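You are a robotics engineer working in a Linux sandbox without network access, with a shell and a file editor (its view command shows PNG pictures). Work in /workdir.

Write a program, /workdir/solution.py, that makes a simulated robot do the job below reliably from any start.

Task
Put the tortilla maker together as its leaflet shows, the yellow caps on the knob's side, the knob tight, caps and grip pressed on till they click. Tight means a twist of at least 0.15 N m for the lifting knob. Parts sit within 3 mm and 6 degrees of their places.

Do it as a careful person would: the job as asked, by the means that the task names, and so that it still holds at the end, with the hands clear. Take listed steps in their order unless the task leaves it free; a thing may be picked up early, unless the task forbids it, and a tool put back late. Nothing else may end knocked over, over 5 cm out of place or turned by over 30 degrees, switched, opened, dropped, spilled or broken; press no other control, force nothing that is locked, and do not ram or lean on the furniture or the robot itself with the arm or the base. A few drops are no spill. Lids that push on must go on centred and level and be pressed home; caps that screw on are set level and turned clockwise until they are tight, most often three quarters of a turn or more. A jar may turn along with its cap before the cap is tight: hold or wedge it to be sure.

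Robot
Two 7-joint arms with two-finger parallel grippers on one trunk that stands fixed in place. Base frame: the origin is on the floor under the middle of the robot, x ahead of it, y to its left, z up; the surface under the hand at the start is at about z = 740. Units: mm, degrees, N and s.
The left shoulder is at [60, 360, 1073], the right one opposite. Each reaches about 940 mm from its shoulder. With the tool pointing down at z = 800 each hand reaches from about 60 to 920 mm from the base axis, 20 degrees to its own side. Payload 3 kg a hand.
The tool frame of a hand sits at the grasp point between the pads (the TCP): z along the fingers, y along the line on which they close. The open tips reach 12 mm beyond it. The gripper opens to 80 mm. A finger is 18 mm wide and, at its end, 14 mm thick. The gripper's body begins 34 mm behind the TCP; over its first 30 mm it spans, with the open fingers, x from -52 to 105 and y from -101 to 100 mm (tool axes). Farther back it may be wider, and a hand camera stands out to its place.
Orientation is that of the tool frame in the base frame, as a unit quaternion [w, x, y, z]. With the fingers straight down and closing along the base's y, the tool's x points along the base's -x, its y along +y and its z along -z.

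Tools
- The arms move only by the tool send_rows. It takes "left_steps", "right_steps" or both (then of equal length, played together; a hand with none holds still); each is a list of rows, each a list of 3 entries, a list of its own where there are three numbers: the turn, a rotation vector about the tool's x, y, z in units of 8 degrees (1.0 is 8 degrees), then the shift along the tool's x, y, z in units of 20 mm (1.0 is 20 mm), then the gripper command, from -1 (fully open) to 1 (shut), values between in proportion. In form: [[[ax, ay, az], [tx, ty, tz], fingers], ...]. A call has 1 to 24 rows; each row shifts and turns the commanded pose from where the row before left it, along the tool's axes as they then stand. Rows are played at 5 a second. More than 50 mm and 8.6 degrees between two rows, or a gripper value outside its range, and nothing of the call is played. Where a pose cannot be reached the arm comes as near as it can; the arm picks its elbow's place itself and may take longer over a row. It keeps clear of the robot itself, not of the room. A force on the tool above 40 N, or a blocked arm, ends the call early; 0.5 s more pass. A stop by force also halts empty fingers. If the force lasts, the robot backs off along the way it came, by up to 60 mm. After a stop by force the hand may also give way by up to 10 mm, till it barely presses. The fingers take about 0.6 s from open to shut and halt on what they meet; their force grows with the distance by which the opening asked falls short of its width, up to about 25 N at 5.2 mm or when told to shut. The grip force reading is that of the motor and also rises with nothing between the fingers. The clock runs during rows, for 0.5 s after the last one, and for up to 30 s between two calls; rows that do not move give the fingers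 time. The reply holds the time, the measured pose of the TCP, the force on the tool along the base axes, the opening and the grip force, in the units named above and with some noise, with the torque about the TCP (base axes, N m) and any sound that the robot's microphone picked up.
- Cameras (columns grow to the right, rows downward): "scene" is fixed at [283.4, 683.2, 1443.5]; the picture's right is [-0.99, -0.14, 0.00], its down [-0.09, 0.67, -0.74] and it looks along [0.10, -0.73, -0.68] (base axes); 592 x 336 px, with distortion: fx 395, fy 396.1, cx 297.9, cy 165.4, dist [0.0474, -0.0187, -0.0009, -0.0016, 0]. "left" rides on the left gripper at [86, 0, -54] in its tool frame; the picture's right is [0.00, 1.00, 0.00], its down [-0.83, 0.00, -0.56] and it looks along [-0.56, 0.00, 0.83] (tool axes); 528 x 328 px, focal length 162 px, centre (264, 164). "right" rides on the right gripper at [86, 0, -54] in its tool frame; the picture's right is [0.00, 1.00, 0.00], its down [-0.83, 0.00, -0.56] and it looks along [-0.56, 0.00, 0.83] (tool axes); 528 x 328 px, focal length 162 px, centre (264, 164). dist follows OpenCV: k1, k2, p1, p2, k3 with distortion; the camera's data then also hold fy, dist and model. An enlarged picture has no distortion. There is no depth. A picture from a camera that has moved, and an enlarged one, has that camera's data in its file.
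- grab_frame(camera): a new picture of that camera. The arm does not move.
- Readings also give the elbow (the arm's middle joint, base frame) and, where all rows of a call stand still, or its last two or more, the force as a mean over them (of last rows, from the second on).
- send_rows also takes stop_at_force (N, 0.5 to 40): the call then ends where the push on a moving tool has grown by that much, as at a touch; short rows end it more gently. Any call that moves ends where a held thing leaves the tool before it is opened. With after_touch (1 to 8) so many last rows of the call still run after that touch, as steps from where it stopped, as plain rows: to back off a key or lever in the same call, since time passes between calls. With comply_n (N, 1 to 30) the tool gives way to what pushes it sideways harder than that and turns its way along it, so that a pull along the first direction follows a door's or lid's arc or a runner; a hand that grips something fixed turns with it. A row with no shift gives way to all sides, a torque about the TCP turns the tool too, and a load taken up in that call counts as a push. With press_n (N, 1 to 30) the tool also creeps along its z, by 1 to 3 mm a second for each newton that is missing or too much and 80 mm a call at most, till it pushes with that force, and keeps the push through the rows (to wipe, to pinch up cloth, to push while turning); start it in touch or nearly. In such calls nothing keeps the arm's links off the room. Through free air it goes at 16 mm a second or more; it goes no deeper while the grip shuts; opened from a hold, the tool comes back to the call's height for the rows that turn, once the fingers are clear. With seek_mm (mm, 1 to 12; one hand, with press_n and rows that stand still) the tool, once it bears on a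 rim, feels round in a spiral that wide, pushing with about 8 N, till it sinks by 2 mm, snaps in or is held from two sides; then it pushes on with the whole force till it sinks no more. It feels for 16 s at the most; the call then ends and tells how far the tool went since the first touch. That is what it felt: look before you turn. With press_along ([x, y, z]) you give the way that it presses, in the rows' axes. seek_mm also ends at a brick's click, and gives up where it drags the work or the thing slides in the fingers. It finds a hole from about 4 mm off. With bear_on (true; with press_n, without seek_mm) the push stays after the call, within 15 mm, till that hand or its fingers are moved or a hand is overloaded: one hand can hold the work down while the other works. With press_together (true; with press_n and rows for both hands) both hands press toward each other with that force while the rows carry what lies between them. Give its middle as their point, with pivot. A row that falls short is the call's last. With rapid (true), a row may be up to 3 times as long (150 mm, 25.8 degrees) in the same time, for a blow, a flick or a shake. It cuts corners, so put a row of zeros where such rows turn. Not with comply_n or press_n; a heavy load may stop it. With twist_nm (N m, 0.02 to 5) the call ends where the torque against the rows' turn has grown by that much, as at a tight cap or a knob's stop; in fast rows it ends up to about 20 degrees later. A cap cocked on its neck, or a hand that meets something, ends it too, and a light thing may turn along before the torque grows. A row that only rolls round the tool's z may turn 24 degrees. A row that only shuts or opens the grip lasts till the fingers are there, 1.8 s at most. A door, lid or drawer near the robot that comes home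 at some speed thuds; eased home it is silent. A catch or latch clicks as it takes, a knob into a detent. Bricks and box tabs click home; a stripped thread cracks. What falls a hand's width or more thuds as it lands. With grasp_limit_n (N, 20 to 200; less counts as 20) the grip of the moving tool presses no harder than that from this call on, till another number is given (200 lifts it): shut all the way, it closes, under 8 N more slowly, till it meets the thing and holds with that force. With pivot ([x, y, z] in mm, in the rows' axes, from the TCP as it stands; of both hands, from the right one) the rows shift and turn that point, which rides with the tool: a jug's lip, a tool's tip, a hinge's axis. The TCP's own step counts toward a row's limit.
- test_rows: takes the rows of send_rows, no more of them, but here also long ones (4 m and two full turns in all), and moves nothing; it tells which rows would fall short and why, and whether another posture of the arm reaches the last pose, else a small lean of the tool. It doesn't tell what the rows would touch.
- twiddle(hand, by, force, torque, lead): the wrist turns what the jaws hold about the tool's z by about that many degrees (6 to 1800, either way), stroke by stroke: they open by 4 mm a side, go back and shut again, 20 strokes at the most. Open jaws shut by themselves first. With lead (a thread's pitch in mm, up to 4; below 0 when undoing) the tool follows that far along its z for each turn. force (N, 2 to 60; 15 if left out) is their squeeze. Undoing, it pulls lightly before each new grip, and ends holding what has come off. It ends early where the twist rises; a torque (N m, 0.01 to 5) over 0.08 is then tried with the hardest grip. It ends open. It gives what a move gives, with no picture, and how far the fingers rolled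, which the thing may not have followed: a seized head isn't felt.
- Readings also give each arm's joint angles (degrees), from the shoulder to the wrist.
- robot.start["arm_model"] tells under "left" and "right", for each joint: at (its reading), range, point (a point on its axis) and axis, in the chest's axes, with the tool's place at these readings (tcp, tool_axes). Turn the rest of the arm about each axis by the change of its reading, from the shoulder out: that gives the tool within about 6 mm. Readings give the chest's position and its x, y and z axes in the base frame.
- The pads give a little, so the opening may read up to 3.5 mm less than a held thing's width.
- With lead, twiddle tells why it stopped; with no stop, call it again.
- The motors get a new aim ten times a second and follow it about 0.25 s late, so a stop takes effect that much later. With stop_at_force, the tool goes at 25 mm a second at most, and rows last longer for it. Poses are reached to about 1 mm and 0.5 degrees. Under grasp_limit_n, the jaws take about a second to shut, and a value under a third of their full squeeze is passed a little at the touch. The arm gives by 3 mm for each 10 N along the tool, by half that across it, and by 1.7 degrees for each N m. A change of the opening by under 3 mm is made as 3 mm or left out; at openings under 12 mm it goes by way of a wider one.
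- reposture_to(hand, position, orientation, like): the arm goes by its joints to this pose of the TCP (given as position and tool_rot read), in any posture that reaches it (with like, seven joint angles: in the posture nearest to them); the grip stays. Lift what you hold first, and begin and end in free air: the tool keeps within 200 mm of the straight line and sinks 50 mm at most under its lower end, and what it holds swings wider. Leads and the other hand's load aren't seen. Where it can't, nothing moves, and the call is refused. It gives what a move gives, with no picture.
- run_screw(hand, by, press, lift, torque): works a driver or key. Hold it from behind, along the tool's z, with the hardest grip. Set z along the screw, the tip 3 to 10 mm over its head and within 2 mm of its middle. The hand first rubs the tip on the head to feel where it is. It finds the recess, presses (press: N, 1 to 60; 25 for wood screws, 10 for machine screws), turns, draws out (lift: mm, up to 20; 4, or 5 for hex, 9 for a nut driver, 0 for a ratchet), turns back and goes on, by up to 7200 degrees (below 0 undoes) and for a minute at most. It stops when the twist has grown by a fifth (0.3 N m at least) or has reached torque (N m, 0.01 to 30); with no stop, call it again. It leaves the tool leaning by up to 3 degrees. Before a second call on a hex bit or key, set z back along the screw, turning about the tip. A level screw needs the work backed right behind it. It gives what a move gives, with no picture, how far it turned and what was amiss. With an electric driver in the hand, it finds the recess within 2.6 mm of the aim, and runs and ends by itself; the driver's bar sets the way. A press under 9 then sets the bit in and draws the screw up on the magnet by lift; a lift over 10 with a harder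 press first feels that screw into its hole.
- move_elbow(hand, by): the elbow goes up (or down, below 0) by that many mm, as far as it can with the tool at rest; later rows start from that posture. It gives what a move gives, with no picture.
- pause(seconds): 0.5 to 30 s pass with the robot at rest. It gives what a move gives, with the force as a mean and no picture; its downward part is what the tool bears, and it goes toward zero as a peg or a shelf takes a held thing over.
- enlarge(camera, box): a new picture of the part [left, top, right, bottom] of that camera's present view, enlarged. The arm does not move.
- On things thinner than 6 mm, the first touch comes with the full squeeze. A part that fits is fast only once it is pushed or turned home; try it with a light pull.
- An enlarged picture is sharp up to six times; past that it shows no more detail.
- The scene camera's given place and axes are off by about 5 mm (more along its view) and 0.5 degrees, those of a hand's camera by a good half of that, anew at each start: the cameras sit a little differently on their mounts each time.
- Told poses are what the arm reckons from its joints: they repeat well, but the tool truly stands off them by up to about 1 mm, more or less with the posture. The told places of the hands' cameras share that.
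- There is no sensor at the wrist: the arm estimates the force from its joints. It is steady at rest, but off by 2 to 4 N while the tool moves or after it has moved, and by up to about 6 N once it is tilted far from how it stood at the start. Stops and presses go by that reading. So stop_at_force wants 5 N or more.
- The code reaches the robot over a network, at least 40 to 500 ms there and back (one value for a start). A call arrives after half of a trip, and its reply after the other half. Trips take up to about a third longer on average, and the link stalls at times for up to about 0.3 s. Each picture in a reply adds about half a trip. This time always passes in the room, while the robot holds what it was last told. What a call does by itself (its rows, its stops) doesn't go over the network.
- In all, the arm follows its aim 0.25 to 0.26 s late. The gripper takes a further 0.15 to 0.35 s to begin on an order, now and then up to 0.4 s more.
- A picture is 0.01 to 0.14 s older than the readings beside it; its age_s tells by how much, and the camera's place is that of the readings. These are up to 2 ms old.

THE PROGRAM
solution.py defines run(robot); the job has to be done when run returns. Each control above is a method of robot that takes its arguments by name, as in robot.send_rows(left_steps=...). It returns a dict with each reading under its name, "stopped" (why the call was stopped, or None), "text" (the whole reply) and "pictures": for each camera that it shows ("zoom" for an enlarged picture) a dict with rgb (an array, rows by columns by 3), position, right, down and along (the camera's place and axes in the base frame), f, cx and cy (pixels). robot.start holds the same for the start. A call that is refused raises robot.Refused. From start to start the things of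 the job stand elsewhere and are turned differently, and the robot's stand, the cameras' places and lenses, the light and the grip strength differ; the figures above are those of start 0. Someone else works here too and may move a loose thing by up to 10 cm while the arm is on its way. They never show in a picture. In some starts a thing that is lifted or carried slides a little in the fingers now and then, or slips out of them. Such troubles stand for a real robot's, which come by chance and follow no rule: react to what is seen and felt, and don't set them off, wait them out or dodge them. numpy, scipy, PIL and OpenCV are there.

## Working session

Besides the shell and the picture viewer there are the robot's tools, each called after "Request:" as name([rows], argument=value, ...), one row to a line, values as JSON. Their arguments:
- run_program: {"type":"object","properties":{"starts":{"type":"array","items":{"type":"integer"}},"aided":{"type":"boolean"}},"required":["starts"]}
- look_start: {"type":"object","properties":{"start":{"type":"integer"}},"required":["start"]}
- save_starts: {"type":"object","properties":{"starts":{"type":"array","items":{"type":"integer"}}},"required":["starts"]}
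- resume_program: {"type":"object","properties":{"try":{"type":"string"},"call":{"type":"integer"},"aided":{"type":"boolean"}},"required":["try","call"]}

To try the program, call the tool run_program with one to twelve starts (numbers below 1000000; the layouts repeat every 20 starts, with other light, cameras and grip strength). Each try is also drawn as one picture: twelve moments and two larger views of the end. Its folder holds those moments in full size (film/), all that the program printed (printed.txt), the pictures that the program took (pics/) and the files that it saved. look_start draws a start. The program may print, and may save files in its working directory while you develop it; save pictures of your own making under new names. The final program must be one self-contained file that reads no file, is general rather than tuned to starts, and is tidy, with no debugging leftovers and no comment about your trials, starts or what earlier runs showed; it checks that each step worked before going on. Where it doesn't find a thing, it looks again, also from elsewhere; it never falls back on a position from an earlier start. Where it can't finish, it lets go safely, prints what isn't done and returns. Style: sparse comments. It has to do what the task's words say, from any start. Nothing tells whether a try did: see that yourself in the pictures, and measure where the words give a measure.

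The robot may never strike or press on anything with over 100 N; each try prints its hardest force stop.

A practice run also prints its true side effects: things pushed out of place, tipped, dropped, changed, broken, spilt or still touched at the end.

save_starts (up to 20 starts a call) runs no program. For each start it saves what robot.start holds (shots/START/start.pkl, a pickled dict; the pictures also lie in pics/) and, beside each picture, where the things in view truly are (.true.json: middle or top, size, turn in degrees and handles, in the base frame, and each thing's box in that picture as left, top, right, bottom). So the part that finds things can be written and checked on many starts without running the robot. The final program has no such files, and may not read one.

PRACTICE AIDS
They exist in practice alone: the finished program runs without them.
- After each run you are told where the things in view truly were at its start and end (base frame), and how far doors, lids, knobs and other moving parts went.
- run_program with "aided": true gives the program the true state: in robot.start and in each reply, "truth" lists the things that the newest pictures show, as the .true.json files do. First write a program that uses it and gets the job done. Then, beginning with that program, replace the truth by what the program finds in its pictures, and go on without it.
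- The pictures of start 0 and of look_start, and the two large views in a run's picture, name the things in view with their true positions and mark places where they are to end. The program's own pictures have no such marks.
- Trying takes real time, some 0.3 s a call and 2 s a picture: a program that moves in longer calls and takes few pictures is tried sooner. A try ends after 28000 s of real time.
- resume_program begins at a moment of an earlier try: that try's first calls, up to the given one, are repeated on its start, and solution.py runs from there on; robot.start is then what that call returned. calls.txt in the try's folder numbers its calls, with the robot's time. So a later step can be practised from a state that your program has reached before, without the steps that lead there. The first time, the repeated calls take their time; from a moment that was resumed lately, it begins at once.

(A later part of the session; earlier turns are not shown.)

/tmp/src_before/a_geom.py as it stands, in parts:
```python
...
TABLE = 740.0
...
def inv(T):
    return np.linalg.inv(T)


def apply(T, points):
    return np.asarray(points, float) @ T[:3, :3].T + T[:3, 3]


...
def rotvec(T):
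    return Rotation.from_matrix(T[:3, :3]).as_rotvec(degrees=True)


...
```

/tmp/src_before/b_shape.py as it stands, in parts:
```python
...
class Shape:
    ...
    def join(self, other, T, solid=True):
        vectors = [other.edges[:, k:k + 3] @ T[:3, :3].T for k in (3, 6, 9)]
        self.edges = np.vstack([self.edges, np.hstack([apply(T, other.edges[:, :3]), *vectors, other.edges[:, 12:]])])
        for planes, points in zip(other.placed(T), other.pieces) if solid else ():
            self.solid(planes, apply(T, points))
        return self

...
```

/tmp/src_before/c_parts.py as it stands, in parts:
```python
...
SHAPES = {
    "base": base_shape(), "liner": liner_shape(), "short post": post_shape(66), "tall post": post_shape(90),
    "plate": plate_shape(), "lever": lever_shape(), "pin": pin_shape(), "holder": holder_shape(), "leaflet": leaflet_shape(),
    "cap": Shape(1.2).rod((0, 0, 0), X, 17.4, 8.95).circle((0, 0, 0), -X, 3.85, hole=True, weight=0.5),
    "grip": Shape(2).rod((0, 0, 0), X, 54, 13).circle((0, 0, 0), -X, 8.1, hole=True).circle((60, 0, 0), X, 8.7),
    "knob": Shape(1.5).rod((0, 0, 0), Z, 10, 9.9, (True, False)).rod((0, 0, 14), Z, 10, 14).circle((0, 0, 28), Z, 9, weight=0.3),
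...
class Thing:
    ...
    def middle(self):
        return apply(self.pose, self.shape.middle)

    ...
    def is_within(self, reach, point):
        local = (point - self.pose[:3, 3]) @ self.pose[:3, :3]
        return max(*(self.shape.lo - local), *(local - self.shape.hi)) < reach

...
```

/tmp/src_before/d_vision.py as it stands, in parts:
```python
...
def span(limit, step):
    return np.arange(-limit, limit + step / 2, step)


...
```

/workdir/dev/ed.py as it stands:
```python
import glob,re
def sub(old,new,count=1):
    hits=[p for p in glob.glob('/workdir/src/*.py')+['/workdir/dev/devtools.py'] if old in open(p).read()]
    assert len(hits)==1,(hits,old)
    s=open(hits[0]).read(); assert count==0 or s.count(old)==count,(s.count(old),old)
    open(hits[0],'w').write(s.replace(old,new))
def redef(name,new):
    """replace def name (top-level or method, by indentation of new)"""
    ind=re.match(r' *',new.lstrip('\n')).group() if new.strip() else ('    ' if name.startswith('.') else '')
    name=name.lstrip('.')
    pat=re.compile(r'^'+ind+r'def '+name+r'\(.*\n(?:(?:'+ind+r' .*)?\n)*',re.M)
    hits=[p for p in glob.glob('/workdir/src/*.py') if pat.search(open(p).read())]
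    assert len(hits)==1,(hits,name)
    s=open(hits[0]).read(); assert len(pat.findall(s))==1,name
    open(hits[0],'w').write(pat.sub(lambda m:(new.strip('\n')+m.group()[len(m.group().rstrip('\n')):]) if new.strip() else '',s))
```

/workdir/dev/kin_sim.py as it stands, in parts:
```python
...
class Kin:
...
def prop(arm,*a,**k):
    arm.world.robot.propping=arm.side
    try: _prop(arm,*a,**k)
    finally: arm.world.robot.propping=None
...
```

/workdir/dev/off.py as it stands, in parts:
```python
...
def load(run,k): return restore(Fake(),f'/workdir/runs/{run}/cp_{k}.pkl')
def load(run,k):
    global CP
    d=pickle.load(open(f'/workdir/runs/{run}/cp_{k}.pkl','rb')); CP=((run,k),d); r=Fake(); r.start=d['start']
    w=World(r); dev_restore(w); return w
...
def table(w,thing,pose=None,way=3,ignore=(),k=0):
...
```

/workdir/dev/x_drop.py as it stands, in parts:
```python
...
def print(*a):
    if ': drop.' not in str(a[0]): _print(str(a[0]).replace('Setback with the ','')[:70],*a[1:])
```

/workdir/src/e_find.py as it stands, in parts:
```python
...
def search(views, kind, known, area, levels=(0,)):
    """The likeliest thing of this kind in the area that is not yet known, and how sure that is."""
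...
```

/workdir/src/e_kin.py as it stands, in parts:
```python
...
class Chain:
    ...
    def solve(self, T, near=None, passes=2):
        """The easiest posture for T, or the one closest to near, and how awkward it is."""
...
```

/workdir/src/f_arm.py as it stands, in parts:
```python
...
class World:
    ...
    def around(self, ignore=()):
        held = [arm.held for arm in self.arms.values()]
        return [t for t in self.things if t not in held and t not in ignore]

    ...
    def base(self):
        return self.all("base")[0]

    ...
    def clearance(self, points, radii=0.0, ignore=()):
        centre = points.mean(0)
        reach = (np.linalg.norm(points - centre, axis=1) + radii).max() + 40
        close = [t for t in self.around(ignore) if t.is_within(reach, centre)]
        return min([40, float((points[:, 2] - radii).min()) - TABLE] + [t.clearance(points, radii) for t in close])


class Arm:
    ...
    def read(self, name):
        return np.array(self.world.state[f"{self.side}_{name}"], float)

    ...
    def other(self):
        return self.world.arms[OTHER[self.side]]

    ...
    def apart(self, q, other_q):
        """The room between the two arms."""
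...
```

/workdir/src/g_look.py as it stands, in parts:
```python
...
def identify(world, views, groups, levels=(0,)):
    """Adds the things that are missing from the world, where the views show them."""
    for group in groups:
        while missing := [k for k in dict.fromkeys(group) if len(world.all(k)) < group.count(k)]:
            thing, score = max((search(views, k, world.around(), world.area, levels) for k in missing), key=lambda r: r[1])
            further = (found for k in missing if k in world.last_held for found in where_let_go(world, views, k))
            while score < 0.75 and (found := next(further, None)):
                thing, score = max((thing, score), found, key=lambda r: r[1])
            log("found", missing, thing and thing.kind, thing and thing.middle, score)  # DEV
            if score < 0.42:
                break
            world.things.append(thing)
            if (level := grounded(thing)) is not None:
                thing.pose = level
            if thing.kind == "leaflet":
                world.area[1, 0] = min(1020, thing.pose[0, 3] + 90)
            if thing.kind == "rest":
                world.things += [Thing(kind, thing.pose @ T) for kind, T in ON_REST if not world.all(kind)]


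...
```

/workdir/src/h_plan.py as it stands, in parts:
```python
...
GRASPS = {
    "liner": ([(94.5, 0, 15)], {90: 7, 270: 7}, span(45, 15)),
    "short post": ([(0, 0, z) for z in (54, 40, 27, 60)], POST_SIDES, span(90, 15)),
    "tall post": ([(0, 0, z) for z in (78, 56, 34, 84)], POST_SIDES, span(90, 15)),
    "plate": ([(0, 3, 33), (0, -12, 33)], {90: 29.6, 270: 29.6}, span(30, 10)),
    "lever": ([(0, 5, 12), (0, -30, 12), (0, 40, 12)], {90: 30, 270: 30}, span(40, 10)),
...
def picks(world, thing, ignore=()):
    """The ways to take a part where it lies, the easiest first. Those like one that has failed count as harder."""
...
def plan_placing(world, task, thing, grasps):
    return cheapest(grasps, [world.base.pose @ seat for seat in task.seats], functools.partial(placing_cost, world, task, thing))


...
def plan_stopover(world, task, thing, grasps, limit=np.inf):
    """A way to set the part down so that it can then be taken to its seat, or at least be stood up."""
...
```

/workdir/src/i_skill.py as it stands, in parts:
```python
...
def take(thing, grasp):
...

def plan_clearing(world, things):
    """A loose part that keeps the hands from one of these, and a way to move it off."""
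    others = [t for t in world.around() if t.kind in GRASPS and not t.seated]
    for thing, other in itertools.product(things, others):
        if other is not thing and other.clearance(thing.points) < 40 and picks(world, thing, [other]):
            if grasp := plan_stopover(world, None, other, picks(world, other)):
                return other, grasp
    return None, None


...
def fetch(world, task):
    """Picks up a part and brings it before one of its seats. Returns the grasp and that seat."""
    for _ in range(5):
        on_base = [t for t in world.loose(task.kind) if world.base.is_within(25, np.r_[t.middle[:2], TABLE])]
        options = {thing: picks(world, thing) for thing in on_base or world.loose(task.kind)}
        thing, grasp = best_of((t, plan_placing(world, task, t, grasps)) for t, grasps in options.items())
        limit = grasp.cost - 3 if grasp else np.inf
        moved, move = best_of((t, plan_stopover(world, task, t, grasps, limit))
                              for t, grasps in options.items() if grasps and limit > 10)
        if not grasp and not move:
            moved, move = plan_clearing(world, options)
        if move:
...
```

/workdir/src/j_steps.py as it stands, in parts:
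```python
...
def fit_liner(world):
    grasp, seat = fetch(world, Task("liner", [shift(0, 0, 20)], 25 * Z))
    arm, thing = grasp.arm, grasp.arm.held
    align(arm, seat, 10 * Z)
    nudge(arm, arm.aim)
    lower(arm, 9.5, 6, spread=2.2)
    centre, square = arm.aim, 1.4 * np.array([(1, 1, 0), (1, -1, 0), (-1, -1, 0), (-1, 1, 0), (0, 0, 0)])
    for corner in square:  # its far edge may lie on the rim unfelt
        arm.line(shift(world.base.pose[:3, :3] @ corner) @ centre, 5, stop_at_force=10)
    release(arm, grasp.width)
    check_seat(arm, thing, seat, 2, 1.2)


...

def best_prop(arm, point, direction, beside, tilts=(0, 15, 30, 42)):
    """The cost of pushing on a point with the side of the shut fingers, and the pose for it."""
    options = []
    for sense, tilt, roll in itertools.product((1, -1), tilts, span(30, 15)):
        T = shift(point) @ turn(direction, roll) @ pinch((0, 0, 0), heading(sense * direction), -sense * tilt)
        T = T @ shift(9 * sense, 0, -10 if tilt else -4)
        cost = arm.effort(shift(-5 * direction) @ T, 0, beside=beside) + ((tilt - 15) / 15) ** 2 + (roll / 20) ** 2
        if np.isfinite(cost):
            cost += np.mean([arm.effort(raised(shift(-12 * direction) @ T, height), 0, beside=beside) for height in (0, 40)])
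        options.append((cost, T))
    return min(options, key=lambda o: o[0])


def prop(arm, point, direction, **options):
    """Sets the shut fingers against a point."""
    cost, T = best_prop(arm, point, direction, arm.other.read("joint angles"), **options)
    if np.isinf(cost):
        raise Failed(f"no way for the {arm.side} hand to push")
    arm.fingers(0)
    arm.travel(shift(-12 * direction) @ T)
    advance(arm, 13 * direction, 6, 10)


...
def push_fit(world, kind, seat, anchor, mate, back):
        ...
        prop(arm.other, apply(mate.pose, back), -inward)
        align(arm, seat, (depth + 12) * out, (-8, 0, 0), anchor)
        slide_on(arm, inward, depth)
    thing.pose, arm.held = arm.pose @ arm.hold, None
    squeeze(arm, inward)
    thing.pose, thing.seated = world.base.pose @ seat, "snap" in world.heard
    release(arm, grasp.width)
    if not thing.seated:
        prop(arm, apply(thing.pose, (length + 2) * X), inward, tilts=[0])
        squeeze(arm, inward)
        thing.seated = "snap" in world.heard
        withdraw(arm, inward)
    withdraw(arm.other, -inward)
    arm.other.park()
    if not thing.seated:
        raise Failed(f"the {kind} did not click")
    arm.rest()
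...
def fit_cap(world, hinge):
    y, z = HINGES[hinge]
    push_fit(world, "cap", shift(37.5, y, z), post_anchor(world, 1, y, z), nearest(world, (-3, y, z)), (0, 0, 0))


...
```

```bash
cd /workdir && cat > /tmp/e.py <<'E'
from ed import *
sub('def best_prop(arm, point, direction, beside, tilts=(0, 15, 30, 42)):','def best_prop(arm, point, direction, beside):')
sub('itertools.product((1, -1), tilts, span(30, 15))','itertools.product((1, -1), (0, 15, 30, 42), span(30, 15))')
sub('def prop(arm, point, direction, **options):','def prop(arm, point, direction):')
sub('arm.other.read("joint angles"), **options)','arm.other.read("joint angles"))')
sub('inward, tilts=[0])','inward)')
E
PYTHONPATH=dev python3 /tmp/e.py; grep -B2 -A32 "CHECKPOINT 1[456]" runs/044_start130/log.txt | grep "squeeze\|advance\|snap\|CHECK" | cut -c1-130 | head -60; OMP_NUM_THREADS=1 OPENBLAS_NUM_THREADS=1 timeout 575 python3 dev/kin_sim.py 1 0 1 2 5 6 7 8 9 15 18
```

```text
[923 1146s r1933] CHECKPOINT 14
[931 1168s r1962] advance [  0.14   4.34 -24.62] moved [  0.1   3.9 -24.1] left 0.59 [0.  0.6 2.4] True
[942 1184s r1990] advance [ -1.01 -12.96  -0.  ] moved [ -0.4 -13.8   0.4] left -0.79 [0.3 2.1 0.3] False
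[954 1194s r2026] advance [ 0.93 11.96  0.  ] moved [ 0.9 11.9 -0.4] left 0.07 [-0.9  0.3 -0.1] False
[954 1194s r2026] squeeze [-0.23  1.12] 0.00 [-0.9  0.3 -0.1]
[955 1195s r2030] squeeze [3.59 6.99] 0.61 [-1.3 -3.5  0.3]
[956 1196s r2034] squeeze [6.16 8.59] 0.37 [-2.3 -6.   0.3]
[957 1198s r2038] squeeze [11.13 11.42] 0.58 [ -3.4 -10.9   0.4]
[958 1199s r2042] squeeze [13.08 16.1 ] 0.88 [ -2.8 -12.9   1.5]
[959 1200s r2045]   > send_rows heard: snap
[959 1200s r2045] squeeze [17.95 18.63] 2.04 [ -5.2 -17.6   2. ]
[968 1212s r2059] CHECKPOINT 15
[974 1226s r2080] advance [  0.   0. -25.] moved [  0.2  -0.3 -24.3] left 0.70 [-0.1  0.9  0.9] True
[982 1240s r2099] advance [ -0.99 -12.96  -0.  ] moved [ -1.  -13.6  -1. ] left -0.64 [0.3 1.4 0.1] False
[994 1250s r2128] advance [ 0.92 11.97  0.  ] moved [ 1.1 12.3  0.3] left -0.35 [-0.7  0.   0. ] False
[994 1250s r2128] squeeze [0.05 0.66] 0.00 [-0.7  0.   0. ]
[995 1251s r2131] squeeze [1.73 1.17] 2.25 [-1.8 -1.6 -0.5]
[996 1252s r2135] squeeze [5.96 7.65] 2.67 [-1.  -5.9  0.3]
[997 1253s r2138] squeeze [ 9.77 12.59] 2.57 [-2.6 -9.6  0.7]
[998 1254s r2141] squeeze [14.9  17.09] 2.93 [ -1.9 -14.8   0.8]
[999 1255s r2145] squeeze [17.47 20.31] 4.65 [ -1.6 -17.4   0.4]
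[1000 1256s r2148] squeeze [19.53 21.04] 8.59 [ -2.5 -19.4  -0.1]
[1001 1257s r2151] squeeze [20.   23.67] 10.09 [ -3.4 -19.8   0.7]
[1002 1258s r2155] squeeze [25.54 30.33] 10.57 [ -2.8 -25.4   1.3]
[1003 1259s r2158] squeeze [29.92 30.51] 10.89 [ -4.  -29.7   3.9]
[1012 1273s r2198] advance [ 0.99 12.96  0.  ] moved [ 0.6 13.   0.4] left -0.01 [-0.5 -2.  -0.3] False
[1012 1273s r2198] squeeze [2.03 2.04] 0.00 [-0.5 -2.  -0.3]
[1013 1274s r2201] squeeze [6.83 7.45] 0.41 [-0.7 -6.8  1. ]
[1014 1275s r2205] squeeze [10.46 12.15] 0.83 [ -1.2 -10.4   1.9]
[1015 1276s r2208] squeeze [14.98 16.02] 0.99 [ -1.6 -14.9   2.5]
[1016 1277s r2211] squeeze [20.51 21.28] 0.99 [ -3.5 -20.3   3. ]
[1017 1278s r2215]   > send_rows heard: snap
[1017 1278s r2215] squeeze [23.61 24.34] 2.07 [ -3.6 -23.4   5.9]
[1025 1289s r2230] CHECKPOINT 16
[1032 1308s r2248] advance [ -0.  -0. -25.] moved [ -0.6  -0.5 -25. ] left -0.00 [0.4 0.9 1.5] False
[1043 1326s r2271] advance [12.96 -1.01 -0.  ] moved [12.6 -1.   0.2] left 0.36 [-2.1 -0.8  0.1] False
[1055 1338s r2295] advance [-24.43   1.91   0.  ] moved [-23.1   2.4   0.2] left 1.28 [ 0.1  0.2 -0.3] False
[1055 1338s r2295] squeeze [0.08 1.91] 0.00 [ 0.1  0.2 -0.3]
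[1056 1339s r2299] squeeze [4.79 3.84] 1.41 [ 4.9  1.2 -0.9]
[1057 1340s r2302] squeeze [7.23 6.93] 1.51 [ 7.3  0.6 -0.5]
[1058 1341s r2306] squeeze [11.49 10.53] 1.61 [11.6  0.9 -1.2]
[1059 1342s r2309] squeeze [14.78 14.72] 2.06 [14.9  0.9 -0.6]
[1060 1343s r2312]   > send_rows heard: snap
[1060 1343s r2312] squeeze [16.86 18.38] 3.11 [16.9 -0.1 -0.4]
[1071 1358s r2334] CHECKPOINT 17
[1079 1373s r2347] advance [ -0.   0. -25.] moved [ -0.1  -0.1 -24.4] left 0.60 [-0.1  0.4  1.1] False
[1093 1392s r2371] advance [ -0.   0. -25.] moved [ -0.2  -0.3 -24.3] left 0.70 [-1.4  0.   1. ] False
049_start221 L1 636 | r 33/15 c8 n1 d9 8s | r 33/15 c7 n1 d10 8s | r 15/21 c11 n1 d20 9s
066_start202 L2 636 | r 33/21 c8 n1 d20 9s | r 33/15 c8 n1 d13 12s | FAIL no way for the right hand to push @push_fit>prop>prop
063_start245 L5 634 | l 21/15 c7 n2 d4 32s | l 33/15 c6 n2 d16 25s | r 15/15 c10 n1 d35 9s
049_start226 L6 510 | l 21/15 c7 n2 d-5 35s | l 33/15 c6 n2 d6 31s | r 21/15 c7 n1 d24 11s
066_start207 L7 634 | r 21/15 c8 n1 d28 8s | r 21/15 c8 n1 d-7 10s | FAIL no way for the right hand to push @push_fit>prop>prop
064_start268 L8 661 | r 21/21 c8 n1 d27 8s | r 33/15 c7 n1 d24 9s | FAIL no way for the right hand to push @push_fit>prop>prop
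064_start269 L9 635 | r 21/15 c8 n1 d22 11s | r 21/15 c7 n1 d7 11s | r 30/33 c10 n1 d40 11s
064_start255 L15 640 | r 21/21 c8 n1 d25 10s | r 33/15 c7 n1 d22 11s | FAIL no way for the right hand to push @push_fit>prop>prop
066_start218 L18 630 | l 21/21 c7 n2 d19 34s | l 30/15 c6 n2 d23 27s | r 21/15 c11 n1 d25 10s
```

```bash
cd /workdir && cat > /tmp/e.py <<'E'
from ed import *
sub('''def prop(arm, point, direction):
    """Sets the shut fingers against a point."""
    cost, T = best_prop(arm, point, direction, arm.other.read("joint angles"))''','''def prop(arm, point, direction, beside=None):
    """Sets the shut fingers against a point. beside is a posture that the other arm has yet to take."""
    cost, T = best_prop(arm, point, direction, arm.other.read("joint angles") if beside is None else beside)''')
sub('''        arm, thing = grasp.arm, grasp.arm.held
        prop(arm.other, apply(mate.pose, back), -inward)
''','''        arm, thing = grasp.arm, grasp.arm.held
        prop(arm.other, apply(mate.pose, back), -inward, arm.chain.solve(grasp.goal @ grasp.tool)[0])
''')
E
PYTHONPATH=dev python3 /tmp/e.py; (OMP_NUM_THREADS=1 OPENBLAS_NUM_THREADS=1 timeout 575 python3 dev/kin_sim.py 1 1)
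```

```text
066_start200 L0 455 | r 26/21 c8 n2 d34 37s | r 0/21 c8 n2 d23 62s | r 0/15 c9 n1 d40 29s
049_start221 L1 636 | r 26/21 c8 n1 d33 9s | r 16/21 c7 n1 d27 7s | r 12/21 c11 n1 d29 8s
066_start202 L2 636 | r 16/21 c8 n1 d25 10s | r 26/15 c8 n1 d22 14s | r 24/30 c13 n1 d13 24s
064_start263 L3 428 | r 26/21 c10 n1 d34 14s | r 31/15 c11 n1 d40 14s | r 0/15 c7 n1 d40 15s
049_start224 L4 538 | r 0/33 c9 n1 d30 9s | r 12/21 c10 n1 d24 9s | r 0/15 c8 n1 d34 12s
063_start245 L5 634 | l 16/21 c7 n2 d22 37s | l 26/15 c6 n2 d25 23s | r 24/15 c10 n1 d40 8s
049_start226 L6 510 | l 16/21 c7 n2 d22 36s | l 16/21 c6 n2 d25 35s | r 12/15 c7 n1 d22 12s
066_start207 L7 634 | r 23/15 c8 n1 d36 9s | r 12/21 c8 n1 d24 9s | r 24/33 c15 n1 d27 21s
064_start268 L8 661 | r 16/21 c8 n1 d36 8s | r 26/15 c7 n1 d34 8s | r 19/50 c19 n1 d25 16s
064_start269 L9 635 | r 26/15 c8 n1 d29 11s | r 12/15 c7 n1 d14 10s | r 24/21 c10 n1 d22 10s
049_start230 L10 531 | r 26/15 c8 n1 d34 11s | r 0/21 c8 n1 d23 10s | r 0/15 c8 n1 d40 19s
066_start211 L11 550 | r 26/21 c8 n1 d34 10s | r 12/21 c7 n1 d24 10s | r 0/15 c7 n1 d40 14s
064_start252 L12 636 | r 26/21 c9 n1 d34 8s | r 16/21 c8 n1 d30 11s | r 12/21 c8 n1 d38 14s
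064_start253 L13 570 | r 26/15 c8 n1 d36 10s | r 12/15 c7 n1 d21 8s | r 24/15 c8 n1 d38 13s
066_start214 L14 548 | r 26/15 c8 n1 d34 10s | r 12/15 c8 n1 d24 10s | r 12/15 c8 n1 d40 20s
064_start255 L15 640 | r 16/21 c8 n1 d34 9s | r 26/15 c7 n1 d31 10s | r 24/21 c9 n1 d23 8s
064_start256 L16 636 | r 16/21 c8 n1 d33 12s | r 26/15 c7 n1 d25 13s | r 24/21 c10 n1 d26 10s
066_start217 L17 396 | r 16/15 c7 n2 d-0 36s | r 12/21 c8 n2 d22 44s | r 0/15 c9 n1 d40 23s
066_start218 L18 630 | l 16/21 c7 n2 d23 38s | l 26/15 c6 n2 d27 27s | r 24/15 c11 n1 d24 10s
064_start259 L19 469 | r 31/15 c10 n1 d40 9s | r 23/21 c13 n1 d40 37s | r 0/15 c8 n1 d40 13s
```

```bash
cd /workdir && cat > /tmp/t.py <<'E'
__name__='x'
exec(open('dev/kin_sim.py').read())
_put=Kin.put
def put(s,a,T,near,out):
    _put(s,a,T,near,out); d=a.apart(a.read('joint angles'),a.other.read('joint angles'))
    if d<25: print(round(d),a.side,a.read('joint angles'),T[:3,3],'>'.join(f.name for f in traceback.extract_stack()[3:-4]))
Kin.put=put
w=load('066_start217',14)
for a in w.arms.values(): a.aim=a.pose
w.robot=Kin(w); fit_cap(w,'plate'); g=w.robot.grasp; print(g.arm.chain.solve(g.goal@g.tool))
E
python3 /tmp/t.py
```

```text
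24 left [ 36.86  29.04   2.83 124.7   32.44  20.55 -84.85] [505.11  -5.79 803.87] prop>prop>travel>go>line
22 left [ 37.11  29.15   2.73 124.5   32.42  20.6  -84.65] [504.98  -7.64 803.87] prop>prop>advance>line
21 left [ 37.36  29.26   2.63 124.3   32.4   20.66 -84.45] [504.84  -9.49 803.87] prop>prop>advance>line
19 left [ 37.54  29.37   2.6  124.11  32.3   20.7  -84.2 ] [504.71 -11.35 803.87] prop>prop>advance>line
18 left [ 37.71  29.49   2.56 123.91  32.2   20.73 -83.95] [504.58 -13.2  803.87] prop>prop>advance>line
16 left [ 37.89  29.6    2.53 123.72  32.1   20.77 -83.7 ] [504.44 -15.05 803.87] prop>prop>advance>line
15 left [ 38.06  29.71   2.5  123.52  32.    20.81 -83.45] [504.31 -16.9  803.87] prop>prop>advance>line
14 left [ 38.24  29.83   2.47 123.32  31.9   20.85 -83.2 ] [504.18 -18.76 803.87] prop>prop>advance>line
14 right [ 12.95  19.83  12.82 149.73  15.22  -4.54 -77.8 ] [ 491.39 -166.24  804.27] align>rest
12 right [ 14.    19.95  12.2  149.42  14.95  -4.4  -77.05] [ 491.67 -162.25  804.27] align>go>line
10 right [ 15.04  20.08  11.59 149.09  14.74  -4.26 -76.35] [ 491.96 -158.26  804.27] align>go>line
11 right [ 14.98  20.08  11.58 149.11  14.37  -4.27 -76.05] [ 491.96 -158.26  804.27] align>rest
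12 right [ 14.92  20.08  11.56 149.13  14.    -4.28 -75.75] [ 491.96 -158.26  804.27] align>go>line
10 right [ 15.68  20.18  11.11 148.89  13.8   -4.17 -75.2 ] [ 492.18 -155.27  804.27] slide_on>go>line
9 right [ 16.44  20.28  10.67 148.64  13.6   -4.06 -74.65] [ 492.39 -152.27  804.27] slide_on>go>line
7 right [ 17.19  20.38  10.24 148.38  13.46  -3.94 -74.15] [ 492.61 -149.28  804.27] slide_on>go>line
7 right [ 17.55  20.43  10.02 148.26  13.27  -3.88 -73.8 ] [ 492.72 -147.79  804.27] slide_on>advance>line
6 right [ 17.91  20.49   9.8  148.14  13.14  -3.83 -73.5 ] [ 492.82 -146.29  804.27] slide_on>advance>line
5 right [ 18.27  20.54   9.59 148.01  13.    -3.77 -73.2 ] [ 492.93 -144.79  804.27] slide_on>advance>line
5 right [ 18.62  20.59   9.38 147.88  12.87  -3.71 -72.9 ] [ 493.04 -143.3   804.27] slide_on>advance>line
4 right [ 18.99  20.65   9.17 147.75  12.79  -3.65 -72.65] [ 493.15 -141.8   804.27] slide_on>advance>line
3 right [ 19.35  20.71   8.96 147.62  12.72  -3.59 -72.4 ] [ 493.26 -140.3   804.27] slide_on>advance>line
3 right [ 19.72  20.76   8.75 147.48  12.64  -3.52 -72.15] [ 493.36 -138.81  804.27] slide_on>advance>line
2 right [ 20.07  20.82   8.55 147.35  12.57  -3.46 -71.9 ] [ 493.47 -137.31  804.27] slide_on>advance>line
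1 left [ 38.3   29.87   2.46 123.24  31.86  20.87 -83.1 ] [504.12 -19.49 803.87] squeeze>squeeze
1 left [ 38.37  29.92   2.44 123.16  31.81  20.88 -83.  ] [504.07 -20.22 803.87] squeeze>squeeze
0 right [ 20.32  20.86   8.4  147.26  12.48  -3.42 -71.7 ] [ 493.55 -136.25  804.27] squeeze>squeeze
0 right [ 20.58  20.9    8.26 147.16  12.46  -3.37 -71.55] [ 493.62 -135.19  804.27] squeeze>squeeze
0 left [ 38.37  29.92   2.44 123.16  31.81  20.88 -83.  ] [504.07 -20.22 803.87] squeeze>squeeze
0 left [ 38.37  29.92   2.44 123.16  31.81  20.88 -83.  ] [504.07 -20.22 803.87] squeeze>squeeze
0 left [ 38.37  29.92   2.44 123.16  31.81  20.88 -83.  ] [504.07 -20.22 803.87] squeeze>squeeze
0 left [ 38.37  29.92   2.44 123.16  31.81  20.88 -83.  ] [504.07 -20.22 803.87] squeeze>squeeze
0 left [ 38.37  29.92   2.44 123.16  31.81  20.88 -83.  ] [504.07 -20.22 803.87] squeeze>squeeze
0 right [ 20.57  20.9    8.26 147.16  12.4   -3.37 -71.5 ] [ 493.62 -135.19  804.27] squeeze>squeeze
0 right [ 20.56  20.9    8.26 147.16  12.34  -3.37 -71.45] [ 493.62 -135.19  804.27] squeeze>squeeze
0 right [ 20.54  20.9    8.26 147.17  12.28  -3.37 -71.4 ] [ 493.62 -135.19  804.27] squeeze>squeeze
0 right [ 20.53  20.9    8.26 147.17  12.21  -3.38 -71.35] [ 493.62 -135.19  804.27] squeeze>squeeze
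0 right [ 20.52  20.9    8.26 147.17  12.15  -3.38 -71.3 ] [ 493.62 -135.19  804.27] squeeze>squeeze
0 right [ 20.51  20.9    8.26 147.18  12.09  -3.38 -71.25] [ 493.62 -135.19  804.27] release>fingers>rest
0 right [ 20.47  19.21   8.29 147.94  12.27  -2.44 -71.3 ] [ 491.82 -136.51  812.3 ] release>line
0 right [ 20.55  17.5    8.27 148.67  12.7   -1.46 -71.55] [ 490.01 -137.83  820.33] release>line
1 right [ 20.77  15.78   8.13 149.35  13.32  -0.43 -71.95] [ 488.21 -139.15  828.35] release>line
0 right [ 21.84  13.43   7.17 149.74  13.88   1.53 -72.15] [ 488.21 -139.15  840.85] release>go>line
1 right [ 23.23  11.11   5.81 150.07  14.11   3.53 -72.1 ] [ 488.21 -139.15  853.35] release>go>line
4 left [ 38.01  29.67   2.5  123.59  32.05  20.8  -83.55] [504.36 -16.23 803.87] withdraw>go>line
7 left [ 37.65  29.43   2.55 124.01  32.28  20.72 -84.1 ] [504.65 -12.24 803.87] withdraw>go>line
10 left [ 37.79  27.08   1.88 125.03  31.49  22.13 -83.45] [504.93  -8.25 818.87] withdraw>go>line
15 left [ 37.8   24.77   1.31 125.96  30.54  23.57 -82.7 ] [505.22  -4.26 833.87] withdraw>go>line
21 left [ 37.74  22.49   0.81 126.79  29.49  25.05 -81.9 ] [505.51  -0.27 848.87] withdraw>go>line
(array([ 16.53,  21.1 ,   7.78, 147.22, -10.24,  -3.4 , -53.2 ]), np.float64(0.05725318315375333))
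```

```bash
cd /workdir && cat > /tmp/e.py <<'E'
from ed import *
sub('''        prop(arm.other, apply(mate.pose, back), -inward, arm.chain.solve(grasp.goal @ grasp.tool)[0])
''','''        at_goal = arm.chain.solve(grasp.goal @ grasp.tool, arm.read("joint angles"))[0]
        prop(arm.other, apply(mate.pose, back), -inward, at_goal)
''')
E
PYTHONPATH=dev python3 /tmp/e.py; OMP_NUM_THREADS=1 OPENBLAS_NUM_THREADS=1 nohup python3 dev/kin_sim.py 3 1 > /tmp/kin.txt 2>&1 &
cd /workdir; for r in 206 217 218; do echo == $r; cat runs/066_start$r/printed.txt | cut -c1-100 | uniq | tail -22; ls runs/066_start$r | grep "cp_f\|views" | tr '\n' ' '; done; cat dev/topview.py | head -30
```

```text
== 206
knob: no way to bring the knob to its place.
knob: the knob does not lie as it did.
knob: no way to bring the knob to its place.
Not done: the knob, straightening the plate, the lever, the lever's pi
cp_f1039.pkl cp_f430.pkl cp_f568.pkl cp_f623.pkl cp_f682.pkl cp_f741.pkl cp_f800.pkl cp_f861.pkl cp_f920.pkl cp_f980.pkl views_1033.pkl views_485.pkl views_623.pkl views_675.pkl views_735.pkl views_794.pkl views_855.pkl views_914.pkl views_973.pkl views_99.pkl == 217
second short post: the fingers missed the short post.
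lever: the lever slipped out of the fingers.
first cap: no way to bring the cap to its place.
Not done: the first cap, the second cap, the grip, straightening the l
cp_f1090.pkl cp_f1145.pkl cp_f1197.pkl cp_f1249.pkl cp_f1301.pkl cp_f1353.pkl cp_f1405.pkl cp_f1457.pkl cp_f1509.pkl cp_f200.pkl cp_f430.pkl cp_f573.pkl cp_f802.pkl cp_f925.pkl views_100.pkl views_1145.pkl views_1197.pkl views_1249.pkl views_1301.pkl views_1353.pkl views_1405.pkl views_1457.pkl views_1509.pkl views_253.pkl views_485.pkl views_628.pkl views_858.pkl views_980.pkl == 218
plate's pin: the pin does not go through.
knob: no way to bring the knob to its place.
grip: the grip does not lie as it did.
grip: the grip is nowhere to be seen.
grip: the fingers missed the grip.
grip: the grip does not lie as it did.
grip: the fingers missed the grip.
grip: the grip does not lie as it did.
grip: the grip is nowhere to be seen.
Not done: the grip, straightening the lever.
cp_f1016.pkl cp_f1177.pkl cp_f1314.pkl cp_f1432.pkl cp_f1492.pkl cp_f1545.pkl cp_f1604.pkl cp_f1665.pkl cp_f1722.pkl cp_f1782.pkl cp_f1843.pkl cp_f1896.pkl cp_f354.pkl cp_f511.pkl cp_f660.pkl cp_f715.pkl views_1071.pkl views_1232.pkl views_1369.pkl views_1487.pkl views_1545.pkl views_1597.pkl views_1660.pkl views_1718.pkl views_1775.pkl views_1838.pkl views_1896.pkl views_409.pkl views_575.pkl views_715.pkl views_767.pkl views_99.pkl def topview(w,name='view/out.png',extra=(),k=1.0):
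    im=np.full((int(1000*k),int(1300*k),3),255,np.uint8)
    px=lambda p:np.c_[(600-p[:,1])*k,(1150-p[:,0])*k].round().astype(np.int32)
    (x0,y0),(x1,y1)=w.area
    cv2.polylines(im,[px(np.array([(x0,y0),(x1,y0),(x1,y1),(x0,y1)]))],True,(0,0,0))
    for t in list(w.things)+list(extra):
        if t.kind=='wall': continue
        col=(0,0,255) if t in extra else (0,160,0) if t.seated else (160,160,160) if t.kind=='clutter' else (200,0,0)
        for p in t.pieces: cv2.polylines(im,[cv2.convexHull(px(p))],True,col)
        if t.kind!='clutter': cv2.putText(im,t.kind,tuple(int(a) for a in px(t.middle[None])[0]),0,.4,(0,0,0))
    cv2.imwrite(name,im)
```

```bash
cd /workdir && grep -v "^  " runs/066_start217/log.txt | awk -F'[[ ]' '$2>=1085' | cut -c1-170 | head -30; cat > /tmp/t.py <<'E'
exec(open('dev/off.py').read())
w=load('066_start217','f1145')
for a in w.arms.values(): a.aim=a.pose
for t in w.things:
    if t.kind=='clutter' and abs(t.shape.size-SHAPES['cap'].size)<.1: t.kind='cap'; t.shape=SHAPES['cap']; cap=t
print(inv(w.base.pose)@cap.pose)
print(len(picks(w,cap)))
table(w,cap)
E
python3 /tmp/t.py
```

```text
[1087 1225s r1980] DROP cap [-39.79 109.5  119.38]
[1090 1228s r1984] FAILED Failed('drop') 
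[1090 1228s r1984] CHECKPOINT f1090
[1145 1265s r2031] follow_base 0.66 0.68 0.06
[1145 1265s r2035] found ['cap'] cap [483.34 -18.31 792.95] 0.88
[1145 1265s r2048] FAILED Failed('no way to bring the cap to its place') 
[1145 1265s r2048] CHECKPOINT f1145
[1197 1309s r2096] follow_base 0.66 0.02 0.04
[1197 1309s r2101] found ['cap'] cap [483.16 -18.39 792.95] 0.83
[1197 1309s r2112] FAILED Failed('no way to bring the cap to its place') 
[1197 1309s r2112] CHECKPOINT f1197
[1249 1354s r2162] follow_base 0.63 0.10 0.09
[1249 1354s r2166] found ['cap'] cap [483.8  -18.36 792.41] 0.89
[1249 1354s r2173] FAILED Failed('no way to bring the cap to its place') 
[1249 1354s r2173] CHECKPOINT f1249
[1301 1394s r2221] follow_base 0.63 0.12 0.05
[1301 1394s r2225] found ['cap'] cap [483.11 -18.29 792.95] 0.85
[1301 1394s r2233] FAILED Failed('no way to bring the cap to its place') 
[1301 1394s r2233] CHECKPOINT f1301
[1353 1436s r2278] follow_base 0.64 0.27 0.02
[1353 1436s r2282] found ['cap'] cap [483.18 -18.3  792.95] 0.82
[1353 1436s r2290] FAILED Failed('no way to bring the cap to its place') 
[1353 1436s r2290] CHECKPOINT f1353
[1405 1478s r2338] follow_base 0.65 0.38 0.03
[1405 1478s r2339] found ['cap'] cap [483.44 -18.26 792.95] 0.89
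[1405 1478s r2347] FAILED Failed('no way to bring the cap to its place') 
[1405 1478s r2347] CHECKPOINT f1405
[1457 1518s r2392] follow_base 0.62 0.27 0.02
[1457 1518s r2396] found ['cap'] cap [483.53 -18.46 792.27] 0.86
[1457 1518s r2405] FAILED Failed('no way to bring the cap to its place') 
[[  0.07   1.     0.   -64.18]
 [ -1.     0.07   0.    90.79]
 [  0.     0.     1.    53.97]
 [  0.     0.     0.     1.  ]]
16
  l 180 -60:fing-plate-1 -50:fing-plate-2 -40:fing-plate-2 -30:fing-plate-1 -20:fing-plate-0 -10:fing-short-1 0:fing-short-3 10:fing-short-5 20:fing-plate-0 30:fing-plate-1 40:fing-plate-2 50:fing-plate-2 60:fing-plate-1
  r 180 -60:fing-plate-1 -50:fing-plate-2 -40:fing-plate-2 -30:fing-plate-1 -20:fing-plate-0 -10:fing-short-1 0:fing-short-3 10:fing-short-5 20:fing-plate-0 30:fing-plate-1 40:fing-plate-2 50:fing-plate-2 60:fing-plate-1
```

```bash
cd /workdir && cat >> /tmp/t.py <<'E'
G=picks(w,cap)
for g in G[:6]: print(g.arm.side,g.cost,g.tool[:3,3],rotvec(g.tool),g.makeshift)
print([ (t.kind,t.middle) for t in w.things if t.kind in('clutter','cap')])
m=plan_stopover(w,None,cap,G); print(m and (m.cost,m.goal[:3,3]))
def fetch(world,task):
    m=plan_stopover(w,task,cap,G); print(m and (m.cost,m.goal[:3,3])); print(plan_placing(w,task,cap,G)); raise SystemExit
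fit_cap(w,'plate')
E
python3 /tmp/t.py | tail -12
```

```text
  l 180 -60:fing-plate-1 -50:fing-plate-2 -40:fing-plate-2 -30:fing-plate-1 -20:fing-plate-0 -10:fing-short-1 0:fing-short-3 10:fing-short-5 20:fing-plate-0 30:fing-plate-1 40:fing-plate-2 50:fing-plate-2 60:fing-plate-1
  r 180 -60:fing-plate-1 -50:fing-plate-2 -40:fing-plate-2 -30:fing-plate-1 -20:fing-plate-0 -10:fing-short-1 0:fing-short-3 10:fing-short-5 20:fing-plate-0 30:fing-plate-1 40:fing-plate-2 50:fing-plate-2 60:fing-plate-1
right 3.042184757517979 [8.7 0.  3. ] [127.28 127.28  -0.  ] True
left 3.167683742878835 [ 8.7 -0.   3. ] [-127.28  127.28    0.  ] True
right 3.9355074755482136 [8.7 0.  5.5] [127.28 127.28  -0.  ] True
left 4.061236025579045 [ 8.7 -0.   5.5] [-127.28  127.28    0.  ] True
right 4.847529259376708 [8.7 0.  8. ] [127.28 127.28  -0.  ] True
left 4.973497306328292 [ 8.7 -0.   8. ] [-127.28  127.28    0.  ] True
[('cap', array([ 322.32, -358.42,  754.5 ])), ('cap', array([483.34, -18.31, 792.95])), ('clutter', array([346., 488., 776.]))]
(np.float64(5.26906604467975), array([498.7 ,  80.  , 748.95]))
None
None
```

```bash
cd /workdir && grep -v "^  " runs/066_start218/log.txt | awk -F'[[ ]' '$2>=1425' | grep -v "CHECK\|follow_base" | cut -c1-170 | head -50; cat > /tmp/t.py <<'E'
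import pickle,glob
for n in (1487,1545,1597,1660,1718,1775,1838,1896):
    t=pickle.load(open(f'runs/066_start218/truth_{n}.pkl','rb'))
    items=t if isinstance(t,list) else list(t.values())
    print(n,[x for x in items if 'grip' in str(x)][:1])
E
python3 /tmp/t.py | cut -c1-260; cat /tmp/kin.txt
```

```text
[1429 1777s r2868] DROP grip [-36.44 139.03 120.1 ]
[1431 1779s r2871]   > send_rows heard: thud, thud, thud
[1432 1780s r2872]   > send_rows heard: thud
[1432 1780s r2872] FAILED Failed('drop') 
[1487 1825s r2924] found ['grip'] grip [629.06 499.32 768.23] 0.29
[1487 1825s r2932] found ['grip'] grip [602.93 494.24 775.  ] 0.48
[1487 1825s r2954] take grip left [602.93 494.24 775.  ] 5.49 [  -0. -165.   -0.]
[1492 1860s r2976]    weak fit fit_1492_315_grip 0.34
[1492 1860s r2976]    weak fit fit_1492_316_grip 0.36
[1492 1860s r2976] inspect grip [(0.34, 147), (0.36, 136)] [ 1.89  4.22 -0.89] 4.97
[1492 1860s r2976] FAILED Failed('the grip does not lie as it did') 
[1545 1905s r3033] found ['grip'] grip [622.48 492.68 768.39] 0.32
[1545 1905s r3053] found ['grip'] grip [606.91 494.68 775.  ] 0.40
[1545 1905s r3053] FAILED Failed('the grip is nowhere to be seen') 
[1597 1960s r3119] found ['grip'] grip [536.89 491.14 761.29] 0.51
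[1597 1960s r3137] take grip left [536.89 491.14 761.29] 4.94 [-178.46    0.     23.49]
[1601 1983s r3151]    weak fit fit_1601_317_grip 0.42
[1601 1983s r3151]    weak fit fit_1601_318_grip 0.39
[1601 1983s r3151] inspect grip [(0.42, 135), (0.39, 133)] [-2.81 -2.6   3.55] 2.88
[1603 1986s r3153] advance [  5.54   0.44 -24.37] moved [  5.2   1.1 -24.5] left -0.06 [-1.2  0.  -0.7] False
[1604 1987s r3154] closed 22.00 41.6 [-1.6 -0.4 -0.2]
[1604 1987s r3154] FAILED Failed('the fingers missed the grip') 
[1660 2034s r3204] found ['grip'] grip [626.99 500.05 770.  ] 0.30
[1660 2034s r3212] found ['grip'] grip [603.04 494.8  775.  ] 0.45
[1660 2034s r3234] take grip left [603.04 494.8  775.  ] 5.78 [-178.46    0.     23.49]
[1665 2071s r3256]    weak fit fit_1665_319_grip 0.52
[1665 2071s r3256]    weak fit fit_1665_320_grip 0.58
[1665 2071s r3256] inspect grip [(0.52, 128), (0.58, 130)] [50.62  3.33  3.36] 179.68
[1665 2071s r3256] FAILED Failed('the grip does not lie as it did') 
[1718 2116s r3328] found ['grip'] grip [622.44 493.94 767.  ] 0.32
[1718 2116s r3335] found ['grip'] grip [536.44 493.09 759.  ] 0.46
[1718 2116s r3344] take grip left [536.44 493.09 758.5 ] 6.54 [  -0. -165.   -0.]
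[1722 2152s r3365]    weak fit fit_1722_321_grip 0.46
[1722 2152s r3365]    weak fit fit_1722_322_grip 0.51
[1722 2152s r3365] inspect grip [(0.46, 141), (0.51, 132)] [-59.4   -8.31   0.  ] 179.54
[1722 2152s r3365] FAILED Failed('the grip does not lie as it did') 
[1775 2198s r3414] found ['grip'] grip [536.36 492.48 760.41] 0.46
[1775 2198s r3420] take grip left [536.36 492.48 760.41] 7.90 [-178.46    0.     23.49]
[1779 2215s r3432]    weak fit fit_1779_323_grip 0.46
[1779 2215s r3432]    weak fit fit_1779_324_grip 0.45
[1779 2215s r3432] inspect grip [(0.46, 135), (0.45, 134)] [-2.18 -3.07  4.59] 3.44
[1781 2219s r3434] advance [  5.46   0.54 -24.39] moved [  4.5   1.3 -22.6] left 1.94 [ 0.   0.3 -0.8] False
[1782 2220s r3435] closed 22.00 41.1 [ 0.3  1.2 -1.1]
[1782 2220s r3435] FAILED Failed('the fingers missed the grip') 
[1838 2266s r3486] found ['grip'] grip [629.15 503.6  767.  ] 0.30
[1838 2266s r3494] found ['grip'] grip [602.52 495.55 775.  ] 0.47
[1838 2266s r3521] take grip left [602.52 495.55 775.  ] 5.78 [-178.46    0.     23.49]
[1843 2304s r3543]    weak fit fit_1843_325_grip 0.31
[1843 2304s r3543]    weak fit fit_1843_326_grip 0.34
[1843 2304s r3543] inspect grip [(0.31, 136), (0.34, 134)] [59.15  8.54  1.04] 179.71
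1487 [{'name': 'lever grip', 'centre': [698.0, -152.0, 13.0], 'size': [26.0, 26.0, 60.0], 'yaw': -48.0, 'tilt': 90, 'foot_top_z': [-4.0, 30.0]}]
1545 [{'name': 'lever grip', 'centre': [698.0, -152.0, 13.0], 'size': [26.0, 26.0, 60.0], 'yaw': -48.0, 'tilt': 90, 'foot_top_z': [-4.0, 30.0]}]
1597 [{'name': 'lever grip', 'centre': [698.0, -152.0, 13.0], 'size': [26.0, 26.0, 60.0], 'yaw': -48.0, 'tilt': 90, 'foot_top_z': [-4.0, 30.0]}]
1660 [{'name': 'lever grip', 'centre': [698.0, -152.0, 13.0], 'size': [26.0, 26.0, 60.0], 'yaw': -48.0, 'tilt': 90, 'foot_top_z': [-4.0, 30.0]}]
1718 [{'name': 'lever grip', 'centre': [698.0, -152.0, 13.0], 'size': [26.0, 26.0, 60.0], 'yaw': -48.0, 'tilt': 90, 'foot_top_z': [-4.0, 30.0]}]
1775 [{'name': 'lever grip', 'centre': [698.0, -152.0, 13.0], 'size': [26.0, 26.0, 60.0], 'yaw': -48.0, 'tilt': 90, 'foot_top_z': [-4.0, 30.0]}]
1838 [{'name': 'lever grip', 'centre': [698.0, -152.0, 13.0], 'size': [26.0, 26.0, 60.0], 'yaw': -48.0, 'tilt': 90, 'foot_top_z': [-4.0, 30.0]}]
1896 [{'name': 'lever grip', 'centre': [698.0, -152.0, 13.0], 'size': [26.0, 26.0, 60.0], 'yaw': -48.0, 'tilt': 90, 'foot_top_z': [-4.0, 30.0]}]
```

```bash
cd /workdir && python3 - <<'E'
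import glob,re,collections,numpy as np
F=collections.defaultdict(list); I=collections.defaultdict(list)
for f in sorted(glob.glob('runs/04[89]*/log.txt')+glob.glob('runs/0[56]*/log.txt')):
    for l in open(f):
        m=re.search(r"found \[.*?\] ([a-z ]+) \[(.*)\] ([\d.]+)",l)
        if m: F[m[1]].append((float(m[3]),f[5:17]))
        m=re.search(r"inspect ([a-z ]+) (\[\(.*?\)\])",l)
        if m: I[m[1]].append((max(x[0] for x in eval(m[2].replace('np.float64',''))),f[5:17]))
for D in (F,I):
    for k,v in D.items(): v.sort(); print(k,len(v),'med',v[len(v)//2][0],[(a,b[:3]+'/'+b[9:]) for a,b in v if a<0.62 and b!='066_start218'][:12])
    print()
E
cat /tmp/kin.txt
```

```text
leaflet 47 med 0.86 [(0.56, '064/265'), (0.58, '066/211')]
base 47 med 0.84 [(0.5, '066/211'), (0.57, '064/265'), (0.58, '066/214')]
liner 61 med 0.92 [(0.32, '050/238'), (0.57, '050/236'), (0.57, '064/268')]
plate 68 med 0.9 [(0.0, '050/232'), (0.0, '050/234'), (0.0, '050/234'), (0.0, '050/234'), (0.0, '050/234'), (0.0, '050/239'), (0.13, '050/232'), (0.14, '050/232'), (0.16, '050/232'), (0.18, '050/232'), (0.19, '050/234'), (0.24, '050/236')]
lever 85 med 0.86 [(0.0, '049/222'), (0.04, '050/239'), (0.11, '050/239'), (0.13, '050/237'), (0.14, '049/222'), (0.14, '050/237'), (0.14, '050/239'), (0.16, '049/222'), (0.16, '050/237'), (0.16, '050/237'), (0.19, '050/237'), (0.2, '049/222')]
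holder 47 med 0.86 []
rest 47 med 0.65 [(0.5, '064/265'), (0.51, '064/268'), (0.53, '049/225'), (0.55, '059/243'), (0.56, '050/238'), (0.57, '049/222'), (0.58, '064/255'), (0.59, '064/269'), (0.6, '059/245'), (0.6, '064/257'), (0.6, '064/258'), (0.61, '049/221')]
tall post 149 med 0.85 [(0.0, '050/232'), (0.0, '050/234'), (0.0, '050/234'), (0.0, '050/236'), (0.27, '050/239'), (0.29, '050/234'), (0.29, '050/237'), (0.29, '050/237'), (0.29, '050/237'), (0.29, '050/237'), (0.3, '050/232'), (0.3, '050/239')]
short post 157 med 0.85 [(0.0, '050/232'), (0.0, '050/232'), (0.0, '050/234'), (0.0, '050/234'), (0.2, '050/238'), (0.27, '050/236'), (0.3, '050/234'), (0.3, '050/239'), (0.32, '050/237'), (0.33, '050/236'), (0.34, '050/238'), (0.36, '050/233')]
knob 80 med 0.83 [(0.47, '066/206'), (0.47, '066/206'), (0.48, '066/206'), (0.48, '066/206'), (0.5, '066/206'), (0.55, '066/206'), (0.58, '066/206')]
cap 26 med 0.89 []
pin 43 med 0.64 [(0.3, '062/245'), (0.35, '061/245'), (0.37, '062/245'), (0.37, '062/245'), (0.41, '062/245'), (0.42, '062/245'), (0.43, '062/245'), (0.43, '062/245'), (0.45, '062/245'), (0.47, '062/245'), (0.56, '050/239'), (0.57, '066/214')]
grip 21 med 0.46 []

liner 71 med 0.98 [(0.07, '064/265'), (0.1, '048/219'), (0.49, '049/221'), (0.51, '064/258'), (0.56, '064/268'), (0.57, '066/211'), (0.58, '064/258')]
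short post 159 med 0.94 [(0.32, '050/236'), (0.4, '050/234'), (0.41, '050/234')]
tall post 121 med 0.94 []
plate 53 med 0.72 [(0.07, '064/256'), (0.51, '049/226'), (0.52, '064/255'), (0.55, '064/253'), (0.55, '066/214'), (0.56, '048/210'), (0.56, '059/245'), (0.56, '066/202'), (0.57, '049/222'), (0.59, '066/200'), (0.6, '049/227'), (0.6, '066/207')]
pin 130 med 0.88 []
knob 74 med 0.95 [(0.24, '066/206'), (0.49, '049/223'), (0.53, '050/237'), (0.55, '050/239'), (0.61, '066/211')]
lever 46 med 0.98 []
cap 123 med 1.0 []
grip 51 med 0.91 []
```

```bash
cd /workdir && cat > /tmp/e.py <<'E'
from ed import *
sub('''            if score < 0.42:
                break
            world.things.append(thing)''','''            if score < (0.58 if "grip" in group else 0.42):  # any red handle looks somewhat like the grip
                break
            world.things.append(thing)''')
redef('plan_clearing','''def plan_clearing(world, things):
    """A loose part that keeps the hands from one of these or from its place, and a way to move it off."""
    others = [t for t in world.around() if t.kind in GRASPS and not t.seated]
    for thing, other in itertools.product(things, others):
        if is_at_base(world, thing) if other is thing else other.clearance(thing.points) < 40 and picks(world, thing, [other]):
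            if grasp := plan_stopover(world, None, other, picks(world, other)):
                return other, grasp
    return None, None
''')
sub('''def plan_clearing(world, things):''','''def is_at_base(world, thing):
    return world.base.is_within(25, np.r_[thing.middle[:2], TABLE])


def plan_clearing(world, things):''')
sub('''if world.base.is_within(25, np.r_[t.middle[:2], TABLE])]''','''if is_at_base(world, t)]''')
E
PYTHONPATH=dev python3 /tmp/e.py; sleep 240; cat /tmp/kin.txt
```

```text
042_start100 L0 454 | r 26/21 c8 n2 d34 37s | r 0/21 c8 n2 d23 56s | r 0/15 c9 n1 d40 26s
049_start220 L0 455 | r 26/21 c8 n2 d34 36s | r 16/21 c8 n2 d34 56s | r 0/15 c9 n1 d40 27s
066_start200 L0 455 | r 26/21 c8 n2 d34 34s | r 0/21 c8 n2 d23 52s | r 0/15 c9 n1 d40 27s
037_start61 L1 636 | r 26/21 c8 n1 d34 9s | r 16/21 c7 n1 d28 7s | r 12/21 c11 n1 d28 8s
042_start101 L1 634 | r 26/21 c8 n1 d34 8s | r 16/21 c8 n1 d30 7s | r 12/21 c11 n1 d28 8s
049_start221 L1 636 | r 26/21 c8 n1 d33 8s | r 16/21 c7 n1 d27 7s | r 12/21 c11 n1 d29 8s
037_start62 L2 635 | r 16/21 c8 n1 d28 8s | r 26/15 c8 n1 d21 10s | r 24/30 c13 n1 d16 18s
042_start102 L2 635 | r 16/21 c8 n1 d26 10s | r 26/15 c7 n1 d23 10s | r 24/30 c13 n1 d16 20s
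066_start202 L2 636 | r 16/21 c8 n1 d25 10s | r 26/15 c8 n1 d22 12s | r 24/30 c13 n1 d13 22s
049_start223 L3 429 | r 16/21 c9 n1 d34 11s | r 31/15 c11 n1 d40 13s | r 0/15 c7 n1 d40 17s
059_start243 L3 429 | r 16/21 c9 n1 d34 12s | r 31/15 c11 n1 d40 13s | r 0/15 c7 n1 d40 18s
064_start263 L3 428 | r 26/21 c10 n1 d34 12s | r 31/15 c11 n1 d40 12s | r 0/15 c7 n1 d40 14s
042_start104 L4 536 | r 16/21 c9 n1 d36 10s | r 23/21 c12 n1 d40 6s | r 0/15 c9 n1 d40 14s
```

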